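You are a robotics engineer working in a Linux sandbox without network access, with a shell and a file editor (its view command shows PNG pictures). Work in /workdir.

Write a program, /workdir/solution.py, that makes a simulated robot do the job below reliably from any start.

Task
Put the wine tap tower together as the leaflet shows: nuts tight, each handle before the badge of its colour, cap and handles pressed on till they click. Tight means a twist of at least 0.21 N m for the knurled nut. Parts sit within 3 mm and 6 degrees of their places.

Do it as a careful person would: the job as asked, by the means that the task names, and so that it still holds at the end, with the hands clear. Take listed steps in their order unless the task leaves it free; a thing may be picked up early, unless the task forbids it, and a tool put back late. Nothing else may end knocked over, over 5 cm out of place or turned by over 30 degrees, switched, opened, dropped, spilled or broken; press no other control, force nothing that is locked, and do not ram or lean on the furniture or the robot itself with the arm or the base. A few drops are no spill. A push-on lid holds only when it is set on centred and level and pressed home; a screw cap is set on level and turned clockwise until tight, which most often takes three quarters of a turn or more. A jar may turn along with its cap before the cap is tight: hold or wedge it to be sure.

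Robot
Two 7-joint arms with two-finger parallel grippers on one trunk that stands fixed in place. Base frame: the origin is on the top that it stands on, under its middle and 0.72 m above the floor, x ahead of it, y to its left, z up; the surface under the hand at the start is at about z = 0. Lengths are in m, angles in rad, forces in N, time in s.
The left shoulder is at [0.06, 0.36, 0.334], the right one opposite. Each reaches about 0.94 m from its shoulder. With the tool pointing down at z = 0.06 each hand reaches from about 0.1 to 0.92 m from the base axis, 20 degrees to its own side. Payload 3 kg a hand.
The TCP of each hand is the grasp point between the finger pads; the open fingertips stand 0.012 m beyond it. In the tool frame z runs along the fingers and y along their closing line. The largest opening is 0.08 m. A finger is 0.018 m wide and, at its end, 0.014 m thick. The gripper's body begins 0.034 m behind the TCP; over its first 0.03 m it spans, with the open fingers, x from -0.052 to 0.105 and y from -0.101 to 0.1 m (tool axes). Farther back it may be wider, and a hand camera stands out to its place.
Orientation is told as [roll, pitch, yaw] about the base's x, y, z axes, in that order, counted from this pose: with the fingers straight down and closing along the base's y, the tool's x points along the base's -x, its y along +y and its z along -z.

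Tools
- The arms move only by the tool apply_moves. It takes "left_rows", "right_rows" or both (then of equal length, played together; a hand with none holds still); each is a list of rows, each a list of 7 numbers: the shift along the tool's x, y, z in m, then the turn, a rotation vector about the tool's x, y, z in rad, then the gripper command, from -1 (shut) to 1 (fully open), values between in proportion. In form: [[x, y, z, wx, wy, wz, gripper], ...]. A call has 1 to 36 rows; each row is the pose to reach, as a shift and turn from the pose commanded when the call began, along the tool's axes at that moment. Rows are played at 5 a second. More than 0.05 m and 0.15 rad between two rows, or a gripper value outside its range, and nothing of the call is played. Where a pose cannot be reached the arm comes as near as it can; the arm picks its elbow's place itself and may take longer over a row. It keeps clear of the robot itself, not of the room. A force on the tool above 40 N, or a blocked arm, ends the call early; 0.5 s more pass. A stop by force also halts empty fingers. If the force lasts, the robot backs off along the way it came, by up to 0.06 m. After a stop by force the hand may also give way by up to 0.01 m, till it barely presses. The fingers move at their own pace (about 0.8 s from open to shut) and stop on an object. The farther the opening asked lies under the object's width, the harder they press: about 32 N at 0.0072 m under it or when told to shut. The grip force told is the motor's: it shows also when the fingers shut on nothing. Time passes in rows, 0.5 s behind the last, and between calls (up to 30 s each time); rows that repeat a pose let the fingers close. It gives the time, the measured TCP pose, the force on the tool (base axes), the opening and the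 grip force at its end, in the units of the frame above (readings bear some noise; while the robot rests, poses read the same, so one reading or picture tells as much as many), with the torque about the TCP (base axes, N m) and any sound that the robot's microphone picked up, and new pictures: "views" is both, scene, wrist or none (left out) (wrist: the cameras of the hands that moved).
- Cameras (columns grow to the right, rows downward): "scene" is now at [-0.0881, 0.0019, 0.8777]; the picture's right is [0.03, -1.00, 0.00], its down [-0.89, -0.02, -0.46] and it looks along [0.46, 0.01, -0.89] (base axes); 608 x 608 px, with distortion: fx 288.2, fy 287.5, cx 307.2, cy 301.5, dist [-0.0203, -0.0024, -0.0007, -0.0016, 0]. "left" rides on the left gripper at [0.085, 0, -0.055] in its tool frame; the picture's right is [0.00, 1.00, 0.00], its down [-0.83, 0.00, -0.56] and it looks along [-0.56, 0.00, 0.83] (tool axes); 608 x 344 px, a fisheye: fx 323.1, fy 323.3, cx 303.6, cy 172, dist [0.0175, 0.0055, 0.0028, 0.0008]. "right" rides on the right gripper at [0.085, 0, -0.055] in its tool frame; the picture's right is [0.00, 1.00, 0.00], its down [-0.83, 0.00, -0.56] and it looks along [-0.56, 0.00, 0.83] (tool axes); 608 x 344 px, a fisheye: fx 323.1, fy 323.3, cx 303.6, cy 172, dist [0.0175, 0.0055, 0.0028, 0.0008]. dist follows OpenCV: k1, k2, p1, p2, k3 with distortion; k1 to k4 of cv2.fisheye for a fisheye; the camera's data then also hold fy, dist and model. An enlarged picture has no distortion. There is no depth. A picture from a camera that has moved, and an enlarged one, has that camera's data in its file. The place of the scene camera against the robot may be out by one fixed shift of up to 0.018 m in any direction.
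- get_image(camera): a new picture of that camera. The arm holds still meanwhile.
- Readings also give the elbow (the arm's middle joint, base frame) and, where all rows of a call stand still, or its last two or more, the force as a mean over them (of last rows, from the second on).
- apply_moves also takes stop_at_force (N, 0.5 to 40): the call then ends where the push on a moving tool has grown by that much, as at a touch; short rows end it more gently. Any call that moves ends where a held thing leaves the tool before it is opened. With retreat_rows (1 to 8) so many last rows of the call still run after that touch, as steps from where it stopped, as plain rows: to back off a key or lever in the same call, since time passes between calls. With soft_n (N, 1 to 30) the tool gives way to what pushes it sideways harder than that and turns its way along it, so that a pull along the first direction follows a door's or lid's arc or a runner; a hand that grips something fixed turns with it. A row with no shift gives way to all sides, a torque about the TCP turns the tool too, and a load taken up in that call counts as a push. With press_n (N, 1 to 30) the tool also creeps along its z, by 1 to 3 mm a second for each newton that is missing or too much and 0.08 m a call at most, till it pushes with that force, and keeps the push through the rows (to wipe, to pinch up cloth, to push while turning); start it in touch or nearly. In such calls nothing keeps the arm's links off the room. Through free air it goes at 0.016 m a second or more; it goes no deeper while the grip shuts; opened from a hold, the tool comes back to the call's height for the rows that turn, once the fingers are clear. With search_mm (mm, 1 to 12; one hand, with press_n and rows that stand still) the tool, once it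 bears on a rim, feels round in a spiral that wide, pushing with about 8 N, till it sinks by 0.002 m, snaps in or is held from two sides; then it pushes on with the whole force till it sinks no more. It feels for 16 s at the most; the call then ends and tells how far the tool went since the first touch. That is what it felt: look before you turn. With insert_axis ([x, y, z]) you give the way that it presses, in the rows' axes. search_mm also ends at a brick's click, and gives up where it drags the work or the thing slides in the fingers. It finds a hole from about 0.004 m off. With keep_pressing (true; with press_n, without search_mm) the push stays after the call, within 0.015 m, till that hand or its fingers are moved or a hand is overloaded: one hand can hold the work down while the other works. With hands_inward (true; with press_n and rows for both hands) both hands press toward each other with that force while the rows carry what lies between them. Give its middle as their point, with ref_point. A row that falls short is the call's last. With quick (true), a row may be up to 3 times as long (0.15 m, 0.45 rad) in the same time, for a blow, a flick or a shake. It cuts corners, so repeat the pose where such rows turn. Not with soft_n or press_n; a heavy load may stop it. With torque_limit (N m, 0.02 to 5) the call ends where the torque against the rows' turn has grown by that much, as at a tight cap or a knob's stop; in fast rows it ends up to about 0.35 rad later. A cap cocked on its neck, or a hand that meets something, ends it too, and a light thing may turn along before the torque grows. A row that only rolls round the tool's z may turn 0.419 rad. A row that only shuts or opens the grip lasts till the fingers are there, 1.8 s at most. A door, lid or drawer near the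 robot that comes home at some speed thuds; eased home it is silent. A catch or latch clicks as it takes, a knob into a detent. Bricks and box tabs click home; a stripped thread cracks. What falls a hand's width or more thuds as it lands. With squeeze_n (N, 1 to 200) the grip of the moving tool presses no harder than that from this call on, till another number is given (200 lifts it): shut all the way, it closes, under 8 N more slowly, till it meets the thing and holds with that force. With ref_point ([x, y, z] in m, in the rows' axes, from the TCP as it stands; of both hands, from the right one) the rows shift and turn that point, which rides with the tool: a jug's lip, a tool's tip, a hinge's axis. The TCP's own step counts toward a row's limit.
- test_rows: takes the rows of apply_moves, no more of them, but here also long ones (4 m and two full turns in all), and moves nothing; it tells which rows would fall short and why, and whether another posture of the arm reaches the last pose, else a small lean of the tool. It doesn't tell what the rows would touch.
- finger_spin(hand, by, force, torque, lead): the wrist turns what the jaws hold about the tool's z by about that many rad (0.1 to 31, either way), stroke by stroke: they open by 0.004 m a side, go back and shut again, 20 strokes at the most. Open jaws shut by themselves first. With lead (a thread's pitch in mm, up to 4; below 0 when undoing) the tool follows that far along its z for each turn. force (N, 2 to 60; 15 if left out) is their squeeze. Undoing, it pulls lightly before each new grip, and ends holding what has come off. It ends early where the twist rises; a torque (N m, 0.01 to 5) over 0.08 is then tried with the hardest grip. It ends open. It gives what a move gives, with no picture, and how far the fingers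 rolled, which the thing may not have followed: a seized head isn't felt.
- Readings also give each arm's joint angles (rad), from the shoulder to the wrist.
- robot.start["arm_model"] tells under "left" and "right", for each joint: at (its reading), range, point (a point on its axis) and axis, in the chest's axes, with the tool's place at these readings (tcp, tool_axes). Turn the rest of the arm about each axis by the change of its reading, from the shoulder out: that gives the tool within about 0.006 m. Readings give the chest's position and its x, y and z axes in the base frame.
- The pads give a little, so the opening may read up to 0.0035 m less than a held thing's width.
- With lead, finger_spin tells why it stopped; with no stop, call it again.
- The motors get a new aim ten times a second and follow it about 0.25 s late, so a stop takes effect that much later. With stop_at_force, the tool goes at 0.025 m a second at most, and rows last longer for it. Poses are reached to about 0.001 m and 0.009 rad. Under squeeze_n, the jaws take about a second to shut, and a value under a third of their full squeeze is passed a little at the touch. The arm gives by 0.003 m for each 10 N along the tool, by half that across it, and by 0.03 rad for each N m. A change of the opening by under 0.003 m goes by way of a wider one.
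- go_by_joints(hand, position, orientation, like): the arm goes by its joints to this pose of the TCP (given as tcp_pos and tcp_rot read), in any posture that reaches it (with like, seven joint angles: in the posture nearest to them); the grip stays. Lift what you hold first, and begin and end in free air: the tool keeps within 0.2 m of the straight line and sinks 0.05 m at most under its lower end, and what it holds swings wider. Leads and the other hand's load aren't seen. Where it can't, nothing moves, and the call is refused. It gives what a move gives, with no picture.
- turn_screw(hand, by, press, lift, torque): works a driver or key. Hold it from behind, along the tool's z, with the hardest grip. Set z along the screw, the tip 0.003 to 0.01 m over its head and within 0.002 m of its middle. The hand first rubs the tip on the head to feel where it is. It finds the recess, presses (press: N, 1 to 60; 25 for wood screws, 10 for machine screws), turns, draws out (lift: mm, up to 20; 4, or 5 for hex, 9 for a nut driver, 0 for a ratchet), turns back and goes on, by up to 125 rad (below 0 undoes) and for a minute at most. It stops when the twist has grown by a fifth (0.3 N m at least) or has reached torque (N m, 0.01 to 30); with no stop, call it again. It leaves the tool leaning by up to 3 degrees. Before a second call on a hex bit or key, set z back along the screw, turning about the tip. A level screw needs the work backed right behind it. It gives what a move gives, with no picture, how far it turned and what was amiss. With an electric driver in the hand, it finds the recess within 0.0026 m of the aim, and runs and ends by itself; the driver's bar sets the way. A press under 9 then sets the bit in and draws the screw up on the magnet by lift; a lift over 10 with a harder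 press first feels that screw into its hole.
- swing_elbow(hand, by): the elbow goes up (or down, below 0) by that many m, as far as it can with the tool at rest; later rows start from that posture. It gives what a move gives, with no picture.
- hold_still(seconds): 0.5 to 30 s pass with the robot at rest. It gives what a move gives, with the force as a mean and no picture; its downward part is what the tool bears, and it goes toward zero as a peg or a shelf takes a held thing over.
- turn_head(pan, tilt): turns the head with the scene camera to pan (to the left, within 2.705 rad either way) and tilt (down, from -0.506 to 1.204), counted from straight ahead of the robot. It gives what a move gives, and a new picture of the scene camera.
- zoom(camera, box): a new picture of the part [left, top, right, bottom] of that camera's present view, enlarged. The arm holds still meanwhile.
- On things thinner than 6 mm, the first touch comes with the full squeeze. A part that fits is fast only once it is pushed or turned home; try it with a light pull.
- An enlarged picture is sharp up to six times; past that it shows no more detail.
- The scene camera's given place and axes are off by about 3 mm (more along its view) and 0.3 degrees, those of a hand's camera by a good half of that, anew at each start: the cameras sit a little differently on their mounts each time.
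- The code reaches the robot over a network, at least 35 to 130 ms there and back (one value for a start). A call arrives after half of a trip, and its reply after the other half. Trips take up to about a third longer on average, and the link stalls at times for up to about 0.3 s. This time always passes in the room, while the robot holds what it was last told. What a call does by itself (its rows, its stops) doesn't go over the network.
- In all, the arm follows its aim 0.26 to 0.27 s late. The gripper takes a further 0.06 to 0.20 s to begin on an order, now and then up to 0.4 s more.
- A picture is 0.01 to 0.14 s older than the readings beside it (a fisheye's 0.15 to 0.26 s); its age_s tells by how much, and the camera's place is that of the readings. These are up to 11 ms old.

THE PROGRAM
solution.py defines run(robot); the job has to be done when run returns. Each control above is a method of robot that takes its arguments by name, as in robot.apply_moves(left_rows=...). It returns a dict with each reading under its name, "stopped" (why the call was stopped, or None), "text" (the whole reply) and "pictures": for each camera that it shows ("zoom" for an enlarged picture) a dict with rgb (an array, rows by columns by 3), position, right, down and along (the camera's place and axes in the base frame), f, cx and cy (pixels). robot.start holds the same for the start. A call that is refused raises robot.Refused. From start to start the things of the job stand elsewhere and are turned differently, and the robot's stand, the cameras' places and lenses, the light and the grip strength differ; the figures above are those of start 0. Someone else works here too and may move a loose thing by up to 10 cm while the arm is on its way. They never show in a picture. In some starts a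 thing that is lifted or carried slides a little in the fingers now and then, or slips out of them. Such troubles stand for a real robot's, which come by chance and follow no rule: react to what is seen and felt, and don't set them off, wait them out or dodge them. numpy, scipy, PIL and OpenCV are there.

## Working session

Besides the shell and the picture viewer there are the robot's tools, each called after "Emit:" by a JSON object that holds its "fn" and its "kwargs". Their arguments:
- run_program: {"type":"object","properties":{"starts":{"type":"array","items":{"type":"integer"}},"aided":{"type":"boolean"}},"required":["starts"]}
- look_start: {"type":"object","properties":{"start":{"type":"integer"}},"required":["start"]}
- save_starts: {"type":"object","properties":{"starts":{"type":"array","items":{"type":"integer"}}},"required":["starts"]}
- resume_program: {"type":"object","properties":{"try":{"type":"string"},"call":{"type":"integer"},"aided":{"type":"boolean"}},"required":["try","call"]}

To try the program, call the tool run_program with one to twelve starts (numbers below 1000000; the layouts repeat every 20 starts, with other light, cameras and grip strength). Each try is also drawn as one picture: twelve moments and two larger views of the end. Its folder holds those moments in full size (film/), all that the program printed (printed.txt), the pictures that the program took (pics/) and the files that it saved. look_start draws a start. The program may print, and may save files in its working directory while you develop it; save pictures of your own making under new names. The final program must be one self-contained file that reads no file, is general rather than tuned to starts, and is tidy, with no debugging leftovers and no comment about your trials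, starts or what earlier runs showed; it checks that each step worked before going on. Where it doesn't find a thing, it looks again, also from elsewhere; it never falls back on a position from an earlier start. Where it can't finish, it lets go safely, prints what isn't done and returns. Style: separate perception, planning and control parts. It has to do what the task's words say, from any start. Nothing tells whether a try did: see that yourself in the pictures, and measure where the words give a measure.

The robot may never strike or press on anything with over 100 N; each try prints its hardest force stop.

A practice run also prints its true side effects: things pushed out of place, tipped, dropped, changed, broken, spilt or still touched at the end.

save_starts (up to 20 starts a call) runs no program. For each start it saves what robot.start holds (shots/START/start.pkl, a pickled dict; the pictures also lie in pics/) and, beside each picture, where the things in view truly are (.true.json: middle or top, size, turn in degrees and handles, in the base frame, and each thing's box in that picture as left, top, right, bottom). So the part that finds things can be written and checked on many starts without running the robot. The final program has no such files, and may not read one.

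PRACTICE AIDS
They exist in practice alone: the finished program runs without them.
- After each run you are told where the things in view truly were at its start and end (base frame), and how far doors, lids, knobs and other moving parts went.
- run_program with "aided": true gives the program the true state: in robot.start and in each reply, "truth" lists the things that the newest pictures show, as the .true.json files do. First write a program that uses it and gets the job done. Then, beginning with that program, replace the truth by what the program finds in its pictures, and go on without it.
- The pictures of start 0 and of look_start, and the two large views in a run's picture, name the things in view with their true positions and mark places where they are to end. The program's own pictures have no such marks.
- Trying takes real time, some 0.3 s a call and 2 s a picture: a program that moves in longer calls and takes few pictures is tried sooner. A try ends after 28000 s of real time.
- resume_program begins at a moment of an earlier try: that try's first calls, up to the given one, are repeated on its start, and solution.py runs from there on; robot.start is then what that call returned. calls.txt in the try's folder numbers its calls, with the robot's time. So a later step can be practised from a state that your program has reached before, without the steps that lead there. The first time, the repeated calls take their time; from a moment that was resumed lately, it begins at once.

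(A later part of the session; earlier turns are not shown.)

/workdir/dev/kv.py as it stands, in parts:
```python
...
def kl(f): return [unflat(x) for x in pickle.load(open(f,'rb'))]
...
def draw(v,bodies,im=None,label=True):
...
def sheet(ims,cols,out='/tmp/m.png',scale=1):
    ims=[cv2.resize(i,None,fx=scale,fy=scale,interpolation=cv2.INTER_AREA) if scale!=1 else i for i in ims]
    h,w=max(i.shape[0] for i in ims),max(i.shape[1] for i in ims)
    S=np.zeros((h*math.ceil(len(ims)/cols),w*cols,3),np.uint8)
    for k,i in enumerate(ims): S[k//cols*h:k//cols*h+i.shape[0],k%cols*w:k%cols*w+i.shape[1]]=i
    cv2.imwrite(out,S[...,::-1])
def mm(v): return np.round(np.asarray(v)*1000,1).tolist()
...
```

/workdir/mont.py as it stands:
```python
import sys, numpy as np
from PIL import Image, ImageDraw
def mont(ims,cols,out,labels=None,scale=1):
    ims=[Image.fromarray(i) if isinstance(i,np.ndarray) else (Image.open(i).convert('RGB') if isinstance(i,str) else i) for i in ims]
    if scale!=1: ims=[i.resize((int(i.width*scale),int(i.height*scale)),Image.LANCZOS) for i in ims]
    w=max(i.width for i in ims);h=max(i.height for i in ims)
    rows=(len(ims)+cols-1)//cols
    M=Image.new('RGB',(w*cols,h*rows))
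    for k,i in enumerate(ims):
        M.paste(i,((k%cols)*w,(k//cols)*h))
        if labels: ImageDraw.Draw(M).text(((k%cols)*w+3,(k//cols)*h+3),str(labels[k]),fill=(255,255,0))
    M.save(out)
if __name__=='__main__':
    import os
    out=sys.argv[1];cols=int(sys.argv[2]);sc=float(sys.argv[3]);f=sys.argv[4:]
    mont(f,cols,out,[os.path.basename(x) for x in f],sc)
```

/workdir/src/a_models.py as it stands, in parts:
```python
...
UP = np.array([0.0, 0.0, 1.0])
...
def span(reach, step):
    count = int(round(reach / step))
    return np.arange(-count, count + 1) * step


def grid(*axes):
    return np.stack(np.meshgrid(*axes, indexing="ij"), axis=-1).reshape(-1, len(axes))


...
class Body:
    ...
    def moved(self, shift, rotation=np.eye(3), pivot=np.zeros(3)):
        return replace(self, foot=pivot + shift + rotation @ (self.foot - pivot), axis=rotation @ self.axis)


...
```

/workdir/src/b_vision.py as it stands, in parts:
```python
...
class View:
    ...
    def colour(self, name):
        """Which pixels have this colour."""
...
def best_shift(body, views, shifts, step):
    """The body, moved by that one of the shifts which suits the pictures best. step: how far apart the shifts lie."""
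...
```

```bash
cd /workdir && grep -v '^\s*$' runs/028_start0/printed.txt | cut -c1-170 | sed -n '/done: the nut of tap 1/,/done: the lever of tap 3/p' | grep -v "washer \[" | head -70; ls runs/028_start1 | head -50 | tr '\n' ' '
```

```text
done: the nut of tap 1
[ 263  427.7] choose left lever [0.344 0.396 0.057 0.    0.3  ] cost 1.11 6.1s
[ 270  443.7]   again lever [343.6, 396.3, 37.5] tilt 0.0 sc 0.91 | err [-0.4, 0.3, -0.5] ttilt 0 moved [0.5, 0.3, 0.6]
[ 282  460.5]   inhand lever [332.5, 94.4, 266.5] tilt 8.5 sc 0.74 | err [-1.5, 0.4, 5.5] ttilt 0 d [3.5, 0.2, 5.4]
[ 285  464.4]   inhand lever [333.2, 94.2, 261.1] tilt 0.2 sc 0.66 | err [-0.8, 0.2, 5.1] ttilt 8 d [-0.1, -0.1, -0.3]
[ 286  467.5]   feel False tcp [337.5, 95.6, 254.8] foot [333.9, 94.7, 209.9] F [0.3, 0.0, -0.8] w 0.0074
[ 288  469.3]   feel True tcp [337.0, 94.4, 253.1] foot [333.4, 94.0, 208.2] F [0.2, -0.6, 0.8] w 0.0074
[ 289  475.0]   press 4 {'search_mm': 3} foot [336.6, 94.6, 194.0] F [-0.2, -0.1, 0.2]
[ 290  476.0]   feel True tcp [339.6, 94.7, 238.7] foot [336.7, 94.7, 193.8] F [-0.3, -1.1, -0.3] w 0.0074
[ 291  482.2]   press 4 {'search_mm': 5} foot [333.8, 94.2, 187.6] F [-0.4, -0.6, 0.1]
[ 292  483.2]   feel True tcp [336.8, 95.0, 232.5] foot [333.9, 94.0, 187.6] F [-0.6, -1.7, 1.1] w 0.0074
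[ 296  487.9]   inhand lever [335.3, 94.4, 256.6] tilt 2.9 sc 0.70 | err [-0.7, 0.4, 0.6] ttilt 5 d [-0.4, 0.3, -5.0]
[ 299  491.6]   inhand lever [333.4, 94.3, 265.4] tilt 5.1 sc 0.76 | err [-0.6, 0.3, 4.4] ttilt 2 d [2.8, 0.1, 4.4]
[ 302  495.2]   inhand lever [331.6, 93.6, 261.0] tilt 2.7 sc 0.68 | err [-2.4, 0.6, 4.0] ttilt 7 d [-3.2, -0.5, -0.5]
[ 306  500.7]   feel False tcp [337.1, 93.8, 256.6] foot [333.4, 93.7, 210.3] F [-0.1, 0.2, 0.3] w 0.0074
[ 310  504.7]   feel True tcp [337.2, 95.2, 247.7] foot [333.7, 95.0, 201.4] F [-0.5, -0.6, 0.0] w 0.0074
[ 311  517.9]   press 4 {'search_mm': 3} foot [331.7, 95.0, 186.3] F [0.7, -0.1, 0.9]
[ 312  519.0]   feel True tcp [335.2, 94.5, 232.6] foot [331.7, 94.8, 186.3] F [-0.5, -0.8, -0.9] w 0.0074
[ 313  536.2]   press 4 {'search_mm': 5} foot [329.8, 93.2, 185.5] F [-0.7, 1.1, 2.9]
[ 317  541.3]   inhand lever [335.2, 94.2, 262.0] tilt 2.7 sc 0.72 | err [-2.8, 0.2, 4.0] ttilt 0 d [2.7, 0.7, 0.8]
[ 320  545.6]   feel False tcp [336.2, 93.6, 254.2] foot [333.4, 93.8, 208.8] F [-0.5, 0.6, -0.4] w 0.0074
[ 321  546.9]   feel True tcp [335.7, 93.8, 250.8] foot [332.9, 94.0, 205.4] F [-0.2, -0.2, -0.4] w 0.0074
[ 322  556.4]   press 4 {'search_mm': 3} foot [330.6, 94.9, 186.8] F [0.0, -1.4, 0.8]
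[ 323  557.5]   feel True tcp [333.6, 94.8, 232.2] foot [330.9, 94.9, 186.8] F [-0.6, 0.3, 0.5] w 0.0074
[ 324  574.7]   press 4 {'search_mm': 5} foot [331.0, 94.6, 186.6] F [-1.2, -1.9, 3.7]
  the lever does not go home
[ 329  585.7]   feel True tcp [347.0, 395.0, 71.8] foot [344.1, 396.1, 26.4] F [-0.4, 0.1, 0.5] w 0.0074
  the lever is not in its place
[ 339  597.0] survey [343.2, 396.0, 36.9] 20.0s
[ 339  597.0]       lever [343.1, 447.6, 38.4] tilt 0.0 sc 1.01 | err [-0.9, -0.4, 0.4] ttilt 0
[ 339  597.0]       lever [343.0, 292.1, 38.4] tilt 0.0 sc 0.89 | err [-1.0, 0.1, 0.4] ttilt 0
[ 339  597.0] choose left lever [0.343 0.448 0.059 0.    0.2  ] cost 1.06 3.7s
[ 345  626.3]   again lever [343.2, 448.4, 37.7] tilt 0.0 sc 0.93 | err [-0.8, 0.4, -0.3] ttilt 0 moved [0.2, 0.7, -0.7]
[ 358  643.7]   inhand lever [333.4, 94.5, 261.1] tilt 2.3 sc 0.69 | err [-0.6, 0.5, 1.1] ttilt 0 d [1.3, 0.2, -0.7]
[ 362  648.9]   feel False tcp [334.0, 92.7, 259.2] foot [332.7, 92.8, 208.6] F [-0.6, 0.5, -0.6] w 0.0079
[ 366  654.6]   feel True tcp [335.5, 94.5, 233.2] foot [334.2, 94.6, 182.6] F [0.0, -0.3, 1.0] w 0.0079
[ 370  658.8]   mounted lever [332.6, 94.8, 212.8] tilt 0.2 sc 0.86 | err [-1.4, 0.8, 0.8] ttilt 0 d [-0.8, 0.6, 1.3]
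done: the lever of tap 2
[ 370  658.8] choose right lever [0.342 0.293 0.059 2.4   0.5  ] cost 2.57 3.5s
[ 378  674.0]   again lever [343.7, 292.3, 37.6] tilt 0.0 sc 0.90 | err [-0.3, 0.3, -0.4] ttilt 0 moved [0.7, 0.2, -0.8]
[ 387  689.1]   inhand lever [334.1, 8.6, 259.1] tilt 2.9 sc 0.77 | err [1.1, 2.6, -1.9] ttilt 0 d [1.4, 3.5, -2.4]
[ 390  692.6]   inhand lever [333.5, 6.3, 260.8] tilt 0.3 sc 0.83 | err [1.5, 2.3, -3.2] ttilt 3 d [0.1, -0.3, -0.5]
[ 391  695.4]   feel False tcp [333.0, 5.6, 261.4] foot [333.0, 6.0, 208.8] F [0.3, 0.4, -0.6] w 0.0077
[ 393  698.0]   feel True tcp [332.9, 5.8, 253.4] foot [332.5, 6.2, 200.8] F [-0.5, -0.5, 0.4] w 0.0077
[ 394  706.2]   press 4 {'search_mm': 3} foot [335.4, 9.2, 179.3] F [0.1, -0.6, 0.0]
[ 398  710.0]   mounted lever [333.1, 6.3, 211.2] tilt 0.2 sc 0.85 | err [-0.9, 0.3, -0.8] ttilt 0 d [-0.2, 0.1, -0.3]
done: the lever of tap 3
calls.txt d0063_survey.jpg d0070_survey.jpg d0077_again.jpg d0087_inhand.jpg d0095_mounted.jpg d0103_again.jpg d0113_inhand.jpg d0116_inhand.jpg d0127_inhand.jpg d0142_inhand.jpg film film.png k0063_survey.pkl k0070_survey.pkl k0077_again.pkl k0087_inhand.pkl k0095_mounted.pkl k0103_again.pkl k0113_inhand.pkl k0116_inhand.pkl k0127_inhand.pkl k0142_inhand.pkl pics printed.txt solution.py 
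```

```bash
cd /workdir && python3 mont.py /tmp/m.png 3 0.9 runs/028_start1/d0113_inhand.jpg runs/028_start1/d0116_inhand.jpg runs/028_start1/d0127_inhand.jpg runs/028_start0/d0282_inhand.jpg runs/028_start0/d0358_inhand.jpg runs/028_start0/d0387_inhand.jpg; cat dev/kv.py
```

```text
import sys,pickle,glob,time
sys.path.insert(0,'/workdir')
exec(''.join(open(f).read() for f in sorted(glob.glob('/workdir/src/[a-e]_*.py'))))
from mont import mont
np.set_printoptions(precision=4,suppress=True,linewidth=200)
BYNAME={k.name:k for k in (*KINDS,TAP,COLUMN)}
NOSCREEN=[]
def unflat(x):
    if isinstance(x,tuple) and x and isinstance(x[0],str):
        if x[0]=='B': return Body(BYNAME[x[1]],x[2],x[3],x[4],x[5])
        if x[0]=='V':
            _,png,f,c,eye,axes,pos,ax,w=x
            v=View(dict(rgb=cv2.imdecode(png,1),f=f,cx=c[0],cy=c[1],position=eye,right=axes[:,0],down=axes[:,1],along=axes[:,2]),np.zeros(6),[behind_fingers(pos,ax,w)])
            v.hand=(pos,ax,w); return v
    if isinstance(x,list): return [unflat(y) for y in x]
    return x
def kl(f): return [unflat(x) for x in pickle.load(open(f,'rb'))]
def ld(d,n,err=np.zeros(6)):
    p=pickle.load(open(f'{d}/{n}.pkl','rb')); v=View(p,err,NOSCREEN); v.st=p['st']; return v
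def draw(v,bodies,im=None,label=True):
    im=v.rgb.copy() if im is None else im
    for b in bodies:
        if b is None: continue
        pts,n=v.outline(b)
        for u in v.pixel(pts): cv2.circle(im,tuple(int(round(x*8)) for x in u),6,(0,255,255),-1,cv2.LINE_AA,3)
        u=v.pixel(b.middle)
        if label: cv2.putText(im,f'{b.kind.name[:6]} {b.score:.2f}',(int(u[0])-25,int(u[1])-18),0,0.45,(255,60,255),1,cv2.LINE_AA)
    return im
def sheet(ims,cols,out='/tmp/m.png',scale=1):
    ims=[cv2.resize(i,None,fx=scale,fy=scale,interpolation=cv2.INTER_AREA) if scale!=1 else i for i in ims]
    h,w=max(i.shape[0] for i in ims),max(i.shape[1] for i in ims)
    S=np.zeros((h*math.ceil(len(ims)/cols),w*cols,3),np.uint8)
    for k,i in enumerate(ims): S[k//cols*h:k//cols*h+i.shape[0],k%cols*w:k%cols*w+i.shape[1]]=i
    cv2.imwrite(out,S[...,::-1])
def mm(v): return np.round(np.asarray(v)*1000,1).tolist()
DIRS=sorted(glob.glob('/workdir/runs/020_*'))
```

View /tmp/m.png

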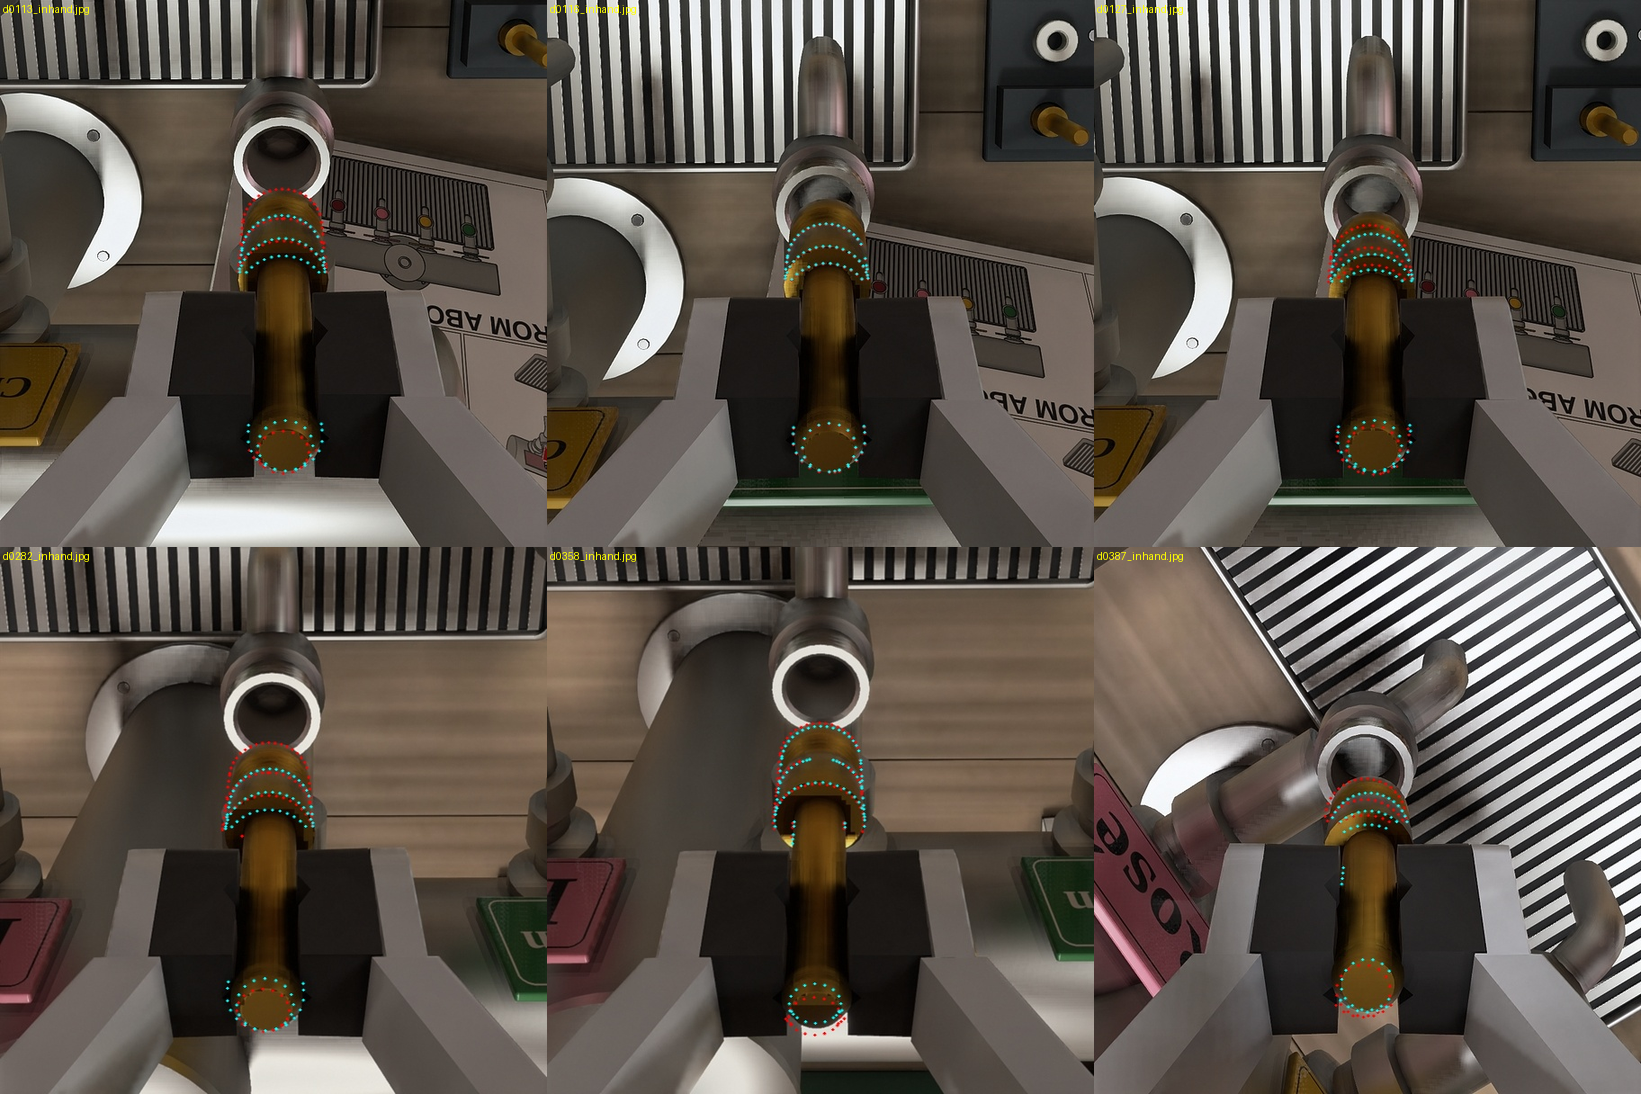

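```bash
cd /workdir && ls runs/*/k*_inhand.pkl | cut -d/ -f2 | sort | uniq -c | tr '\n' ' '; cat > dev/ih.py <<'E'
exec(open('/workdir/dev/kv.py').read())
def cases(pat='*'):
    out=[]
    for f in sorted(glob.glob(f'/workdir/runs/{pat}/k*_inhand.pkl')):
        b,v,r,tr=kl(f)
        c=[t for t in tr or [] if b.kind.name.split()[-1] in t['name']]
        t=min(c,key=lambda t:np.linalg.norm(np.array(t['centre'])-b.middle)) if c else None
        out.append((f[14:-11],b,v,r,t))
    return out
if __name__=='__main__':
    for n,b,v,r,t in cases():
        if t is None: continue
        e0=b.middle-t['centre']; e1=r.middle-t['centre']
        lean=math.atan2((b.axis@v.hand[1])[0],-(b.axis@v.hand[1])[2])
        if np.linalg.norm(e0)>0.0025 or np.linalg.norm(e1)>0.0025 or abs(t.get('tilt',0)-math.degrees(r.tilt))>2.5:
            print(n,b.kind.name,f'lean {lean:.2f}','prior',mm(e0),f'{math.degrees(b.tilt):.0f}','fit',mm(e1),f'{math.degrees(r.tilt):.0f} sc {r.score:.2f}','true',t.get('tilt'))
    print(t)
E
python3 dev/ih.py
```

```text
      2 023_start0      28 025_start0       9 026_start1       6 026_start13      11 026_start2       9 026_start3       7 026_start5       3 026_start7      13 028_start0       5 028_start1      12 028_start13      22 028_start2       6 028_start5       8 028_start7 025_start0/k0149 lever lean 0.20 prior [-0.1, -0.3, 14.9] 0 fit [-2.9, -0.1, 4.5] 8 sc 0.57 true 0
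025_start0/k0155 lever lean 0.07 prior [-3.1, 0.6, 4.9] 0 fit [-1.0, 0.4, 2.6] 9 sc 0.61 true 8
025_start0/k0193 washer lean 0.00 prior [-1.8, 0.2, 0.7] 0 fit [1.4, 0.2, 1.8] 30 sc 0.72 true 0
025_start0/k0430 washer lean 0.14 prior [-2.2, -1.0, 2.4] 0 fit [0.4, 1.5, -1.9] 11 sc 0.70 true 9
025_start0/k0602 washer lean 0.51 prior [-0.4, 0.9, 2.6] 0 fit [-0.0, -0.1, 0.4] 1 sc 0.78 true 0
026_start1/k0158 washer lean 0.10 prior [-0.7, 0.2, -0.0] 1 fit [1.7, 0.4, -2.1] 1 sc 0.64 true 0
026_start2/k0131 lever lean 0.10 prior [-0.6, -0.1, -0.5] 0 fit [3.4, -0.6, -5.5] 3 sc 0.68 true 0
026_start2/k0134 lever lean 0.15 prior [3.1, -0.1, -5.3] 1 fit [1.8, -0.5, -1.3] 3 sc 0.69 true 3
026_start2/k0137 lever lean 0.10 prior [2.0, -0.7, -1.5] 0 fit [-0.6, -0.3, -0.2] 1 sc 0.74 true 0
026_start2/k0288 lever lean 0.20 prior [-0.2, 0.2, 0.4] 0 fit [3.4, -0.2, -3.1] 1 sc 0.68 true 0
026_start2/k0291 lever lean 0.19 prior [3.3, -1.0, -2.8] 1 fit [3.3, -1.1, -2.7] 0 sc 0.66 true 1
026_start2/k0373 washer lean 0.01 prior [-0.1, -0.1, 0.5] 0 fit [2.5, -0.6, -1.3] 2 sc 0.67 true 0
028_start0/k0132 lever lean 0.30 prior [-0.6, 0.2, 0.3] 0 fit [2.1, 0.4, -2.2] 1 sc 0.68 true 0
028_start0/k0282 lever lean 0.30 prior [-0.6, 0.1, 0.4] 0 fit [-1.5, 0.4, 5.5] 9 sc 0.74 true 0
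028_start0/k0285 lever lean 0.45 prior [-0.8, 0.2, 5.5] 0 fit [-0.8, 0.2, 5.1] 0 sc 0.66 true 8
028_start0/k0296 lever lean 0.45 prior [-1.9, -0.1, 5.6] 0 fit [-0.7, 0.4, 0.6] 3 sc 0.70 true 5
028_start0/k0299 lever lean 0.40 prior [-0.7, 0.3, 0.1] 0 fit [-0.6, 0.3, 4.4] 5 sc 0.76 true 2
028_start0/k0302 lever lean 0.49 prior [-0.6, 0.8, 4.6] 0 fit [-2.4, 0.6, 4.0] 3 sc 0.68 true 7
028_start0/k0317 lever lean 0.44 prior [-4.1, -0.1, 3.2] 0 fit [-2.8, 0.2, 4.0] 3 sc 0.72 true 0
028_start0/k0387 lever lean 0.50 prior [0.4, 0.5, 0.6] 0 fit [1.1, 2.6, -1.9] 3 sc 0.77 true 0
028_start0/k0390 lever lean 0.55 prior [1.4, 2.4, -2.7] 0 fit [1.5, 2.3, -3.2] 0 sc 0.83 true 3
028_start1/k0113 lever lean 0.30 prior [-1.0, 0.4, 0.7] 0 fit [-1.2, 0.4, 4.7] 8 sc 0.71 true 0
028_start1/k0116 lever lean 0.44 prior [0.0, -0.2, 4.5] 0 fit [-0.0, -0.2, 4.3] 0 sc 0.68 true 8
028_start1/k0127 lever lean 0.44 prior [-0.9, 0.1, 4.9] 1 fit [-0.5, 0.3, 5.6] 3 sc 0.73 true 5
028_start1/k0142 lever lean 0.48 prior [-1.9, 0.8, 5.7] 0 fit [-1.0, 0.7, 5.9] 3 sc 0.77 true 4
028_start13/k0255 lever lean 0.30 prior [-1.6, -0.1, -0.5] 0 fit [-0.9, 0.3, 3.8] 9 sc 0.74 true 1
028_start13/k0258 lever lean 0.45 prior [0.7, 0.2, 4.3] 0 fit [0.7, -0.0, 3.8] 0 sc 0.65 true 8
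028_start13/k0268 lever lean 0.45 prior [-1.1, 0.4, 3.7] 0 fit [-0.8, 0.3, 2.0] 1 sc 0.71 true 3
028_start13/k0294 lever lean 0.21 prior [-0.3, -0.2, 0.3] 0 fit [2.5, -0.2, -2.2] 0 sc 0.71 true 0
028_start2/k0118 lever lean 0.30 prior [-0.5, 0.2, 0.1] 0 fit [4.1, -0.2, -5.7] 3 sc 0.64 true 0
028_start2/k0121 lever lean 0.25 prior [5.0, -0.1, -5.4] 0 fit [5.0, -0.0, -6.3] 0 sc 0.59 true 3
028_start2/k0243 lever lean 0.30 prior [-0.1, 0.2, 0.7] 0 fit [5.0, -0.1, -5.5] 3 sc 0.63 true 0
028_start2/k0246 lever lean 0.24 prior [4.5, -0.1, -5.4] 0 fit [4.5, -0.2, -5.9] 0 sc 0.58 true 3
028_start2/k0301 lever lean 0.50 prior [-0.3, 0.1, -0.6] 0 fit [1.7, 1.6, -2.0] 3 sc 0.78 true 0
028_start2/k0304 lever lean 0.55 prior [1.2, 0.8, -2.4] 0 fit [1.4, 0.7, -1.0] 0 sc 0.69 true 3
028_start2/k0699 green handle lean 0.30 prior [-0.2, 0.1, -1.4] 0 fit [-0.8, -1.2, 3.1] 6 sc 0.65 true 0
028_start2/k0702 green handle lean 0.40 prior [-0.2, -1.6, 3.9] 0 fit [-0.3, -1.5, 3.6] 0 sc 0.68 true 6
028_start2/k0782 red handle lean 0.30 prior [0.1, -1.1, -1.7] 0 fit [3.6, 0.6, -3.9] 3 sc 0.68 true 1
028_start2/k0785 red handle lean 0.34 prior [3.7, 1.8, -3.2] 0 fit [3.4, 1.7, -4.2] 1 sc 0.71 true 3
028_start5/k0126 lever lean 0.30 prior [-0.1, -0.4, -0.8] 0 fit [-0.7, -0.9, 4.2] 9 sc 0.70 true 0
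028_start5/k0129 lever lean 0.45 prior [-0.2, -0.7, 4.5] 0 fit [-0.1, -0.7, 5.2] 0 sc 0.69 true 9
028_start5/k0141 lever lean 0.45 prior [-1.4, -0.3, 5.5] 0 fit [-1.2, -0.4, 6.9] 4 sc 0.73 true 5
028_start5/k0151 lever lean 0.51 prior [-3.2, -0.2, 6.6] 1 fit [-0.9, -0.4, 4.6] 3 sc 0.71 true 4
028_start5/k0154 lever lean 0.55 prior [0.4, -0.4, 5.4] 0 fit [0.3, -0.4, 4.3] 0 sc 0.76 true 7
{'name': 'nylon washer', 'centre': [0.333, 0.093, 0.273], 'size': [0.02, 0.019, 0.008], 'yaw': -170.0, 'tilt': 0, 'foot_top_z': [0.269, 0.277]}
```

```bash
cd /workdir && cat > dev/ih2.py <<'E'
__name__='x'
exec(open('/workdir/dev/ih.py').read())
C=cases()
sel=['025_start0/k0149','025_start0/k0430','028_start2/k0118','028_start2/k0699','028_start2/k0782','028_start0/k0132']
ims=[]
for n,b,v,r,t in C:
    if n in sel:
        tb=b.moved(np.array(t['centre'])-b.middle) if '0149' in n else b
        im=draw(v,[tb],label=False)
        m=v.colour(b.kind.colour)
        ims+= [im, (v.rgb*0.35+m[...,None]*np.array([120,120,160])).astype(np.uint8)]
sheet(ims,4,scale=0.66)
E
python3 dev/ih2.py
```

```text
(no output)
```

View /tmp/m.png

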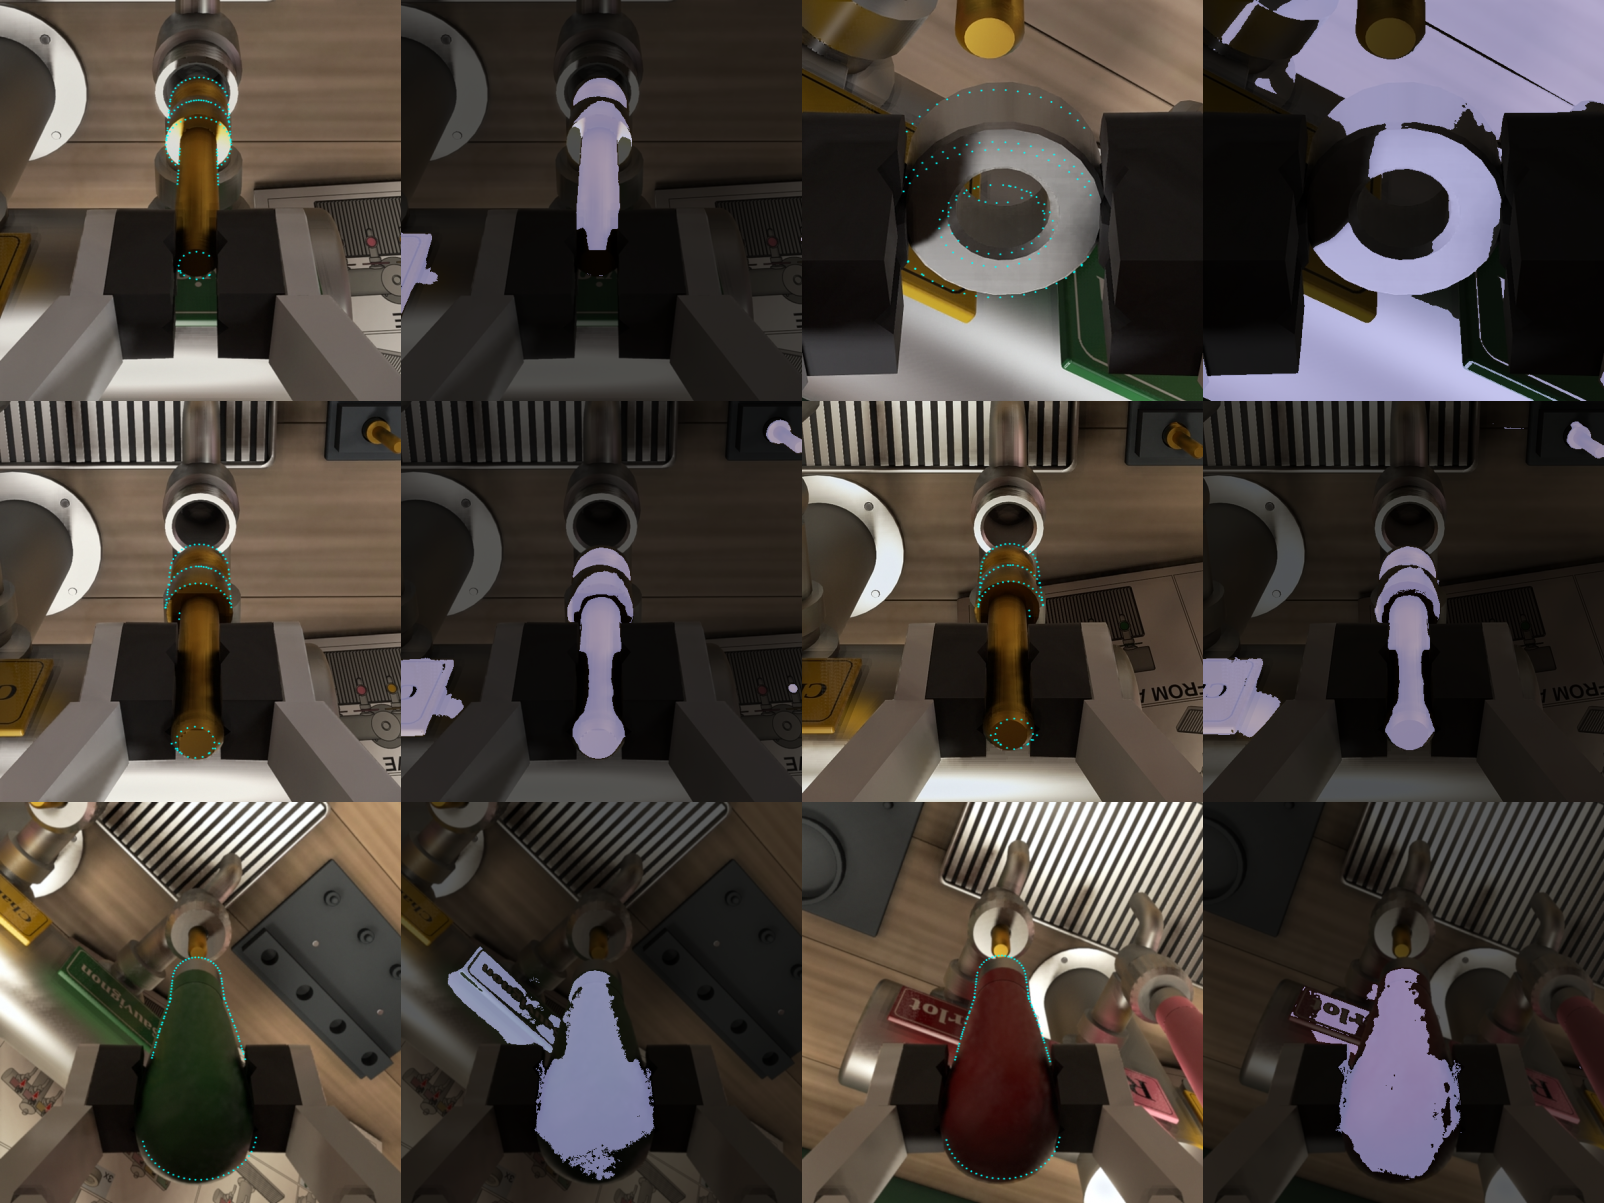

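```bash
cd /workdir && cat > dev/ih3.py <<'E'
__name__='x'
exec(open('/workdir/dev/ih.py').read())
C=cases()
rows={}
for n,b,v,r,t in C:
    e0=b.middle-t['centre'] if t else np.zeros(3)
    good=np.linalg.norm(e0)<0.0025 and (t is None or abs(t['tilt']-math.degrees(b.tilt))<2.5)
    if not good and '0149' not in n: continue
    pos,ax,w=v.hand
    level=np.stack([np.cross(ax[:,1],UP),ax[:,1],UP],axis=1)
    S=np.arange(-0.024,0.0061,0.001)
    sc=[]
    for s in S:
        f=best_shift(b.moved(s*UP),[v],grid(span(0.0006,0.0003),span(0.0006,0.0003),span(0.0005,0.00025))@level.T,0.0005)
        sc.append(f.score)
    sc=np.array(sc); near=np.abs(S)<0.0015; far=np.abs(S)>0.0035
    rows.setdefault(b.kind.name.split()[-1],[]).append((n,sc[near].max(),sc[far].max(),S[far][sc[far].argmax()],r.score))
for k,R in rows.items():
    print(k,len(R),'near',np.round(np.percentile([r[1] for r in R],[0,10,50,100]),2),'far',np.round(np.percentile([r[2] for r in R],[0,50,90,100]),2))
    for r in sorted(R,key=lambda r:r[1]-r[2])[:5]: print('   ',r[0],np.round(r[1:],3))
E
OMP_NUM_THREADS=1 python3 dev/ih3.py
```

```text
cap 15 near [0.63 0.68 0.71 0.77] far [0.26 0.3  0.47 0.5 ]
    023_start0/k0109 [ 0.633  0.444 -0.004  0.701]
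    028_start0/k0093 [ 0.711  0.501 -0.004  0.753]
    025_start0/k0111 [0.719 0.474 0.004 0.681]
    026_start2/k0100 [ 0.77   0.455 -0.004  0.784]
    023_start0/k0106 [ 0.743  0.423 -0.004  0.689]
lever 44 near [0.19 0.64 0.7  0.86] far [0.3  0.48 0.59 0.68]
    025_start0/k0149 [ 0.186  0.629 -0.016  0.573]
    028_start0/k0299 [ 0.708  0.675 -0.004  0.761]
    025_start0/k0160 [ 0.673  0.613 -0.004  0.646]
    028_start13/k0294 [0.616 0.537 0.004 0.707]
    028_start0/k0358 [0.594 0.503 0.004 0.687]
washer 39 near [0.56 0.63 0.68 0.8 ] far [0.16 0.34 0.5  0.63]
    025_start0/k0625 [ 0.739  0.626 -0.004  0.801]
    028_start13/k0158 [ 0.721  0.608 -0.004  0.681]
    025_start0/k0485 [ 0.687  0.546 -0.004  0.776]
    028_start2/k0360 [ 0.795  0.62  -0.004  0.773]
    025_start0/k0690 [ 0.678  0.461 -0.004  0.794]
nut 13 near [0.69 0.71 0.75 0.91] far [0.12 0.19 0.27 0.3 ]
    028_start2/k0624 [0.734 0.298 0.004 0.685]
    026_start13/k0203 [0.748 0.282 0.004 0.708]
    026_start2/k0214 [0.715 0.248 0.006 0.77 ]
    028_start13/k0187 [ 0.711  0.237 -0.018  0.687]
    026_start1/k0189 [ 0.69   0.21  -0.013  0.637]
handle 4 near [0.64 0.66 0.69 0.74] far [0.44 0.46 0.49 0.5 ]
    028_start2/k0782 [0.643 0.47  0.004 0.68 ]
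    028_start2/k0699 [0.695 0.457 0.005 0.649]
    028_start2/k0730 [0.74  0.502 0.004 0.695]
    028_start2/k0755 [0.693 0.443 0.004 0.698]
```

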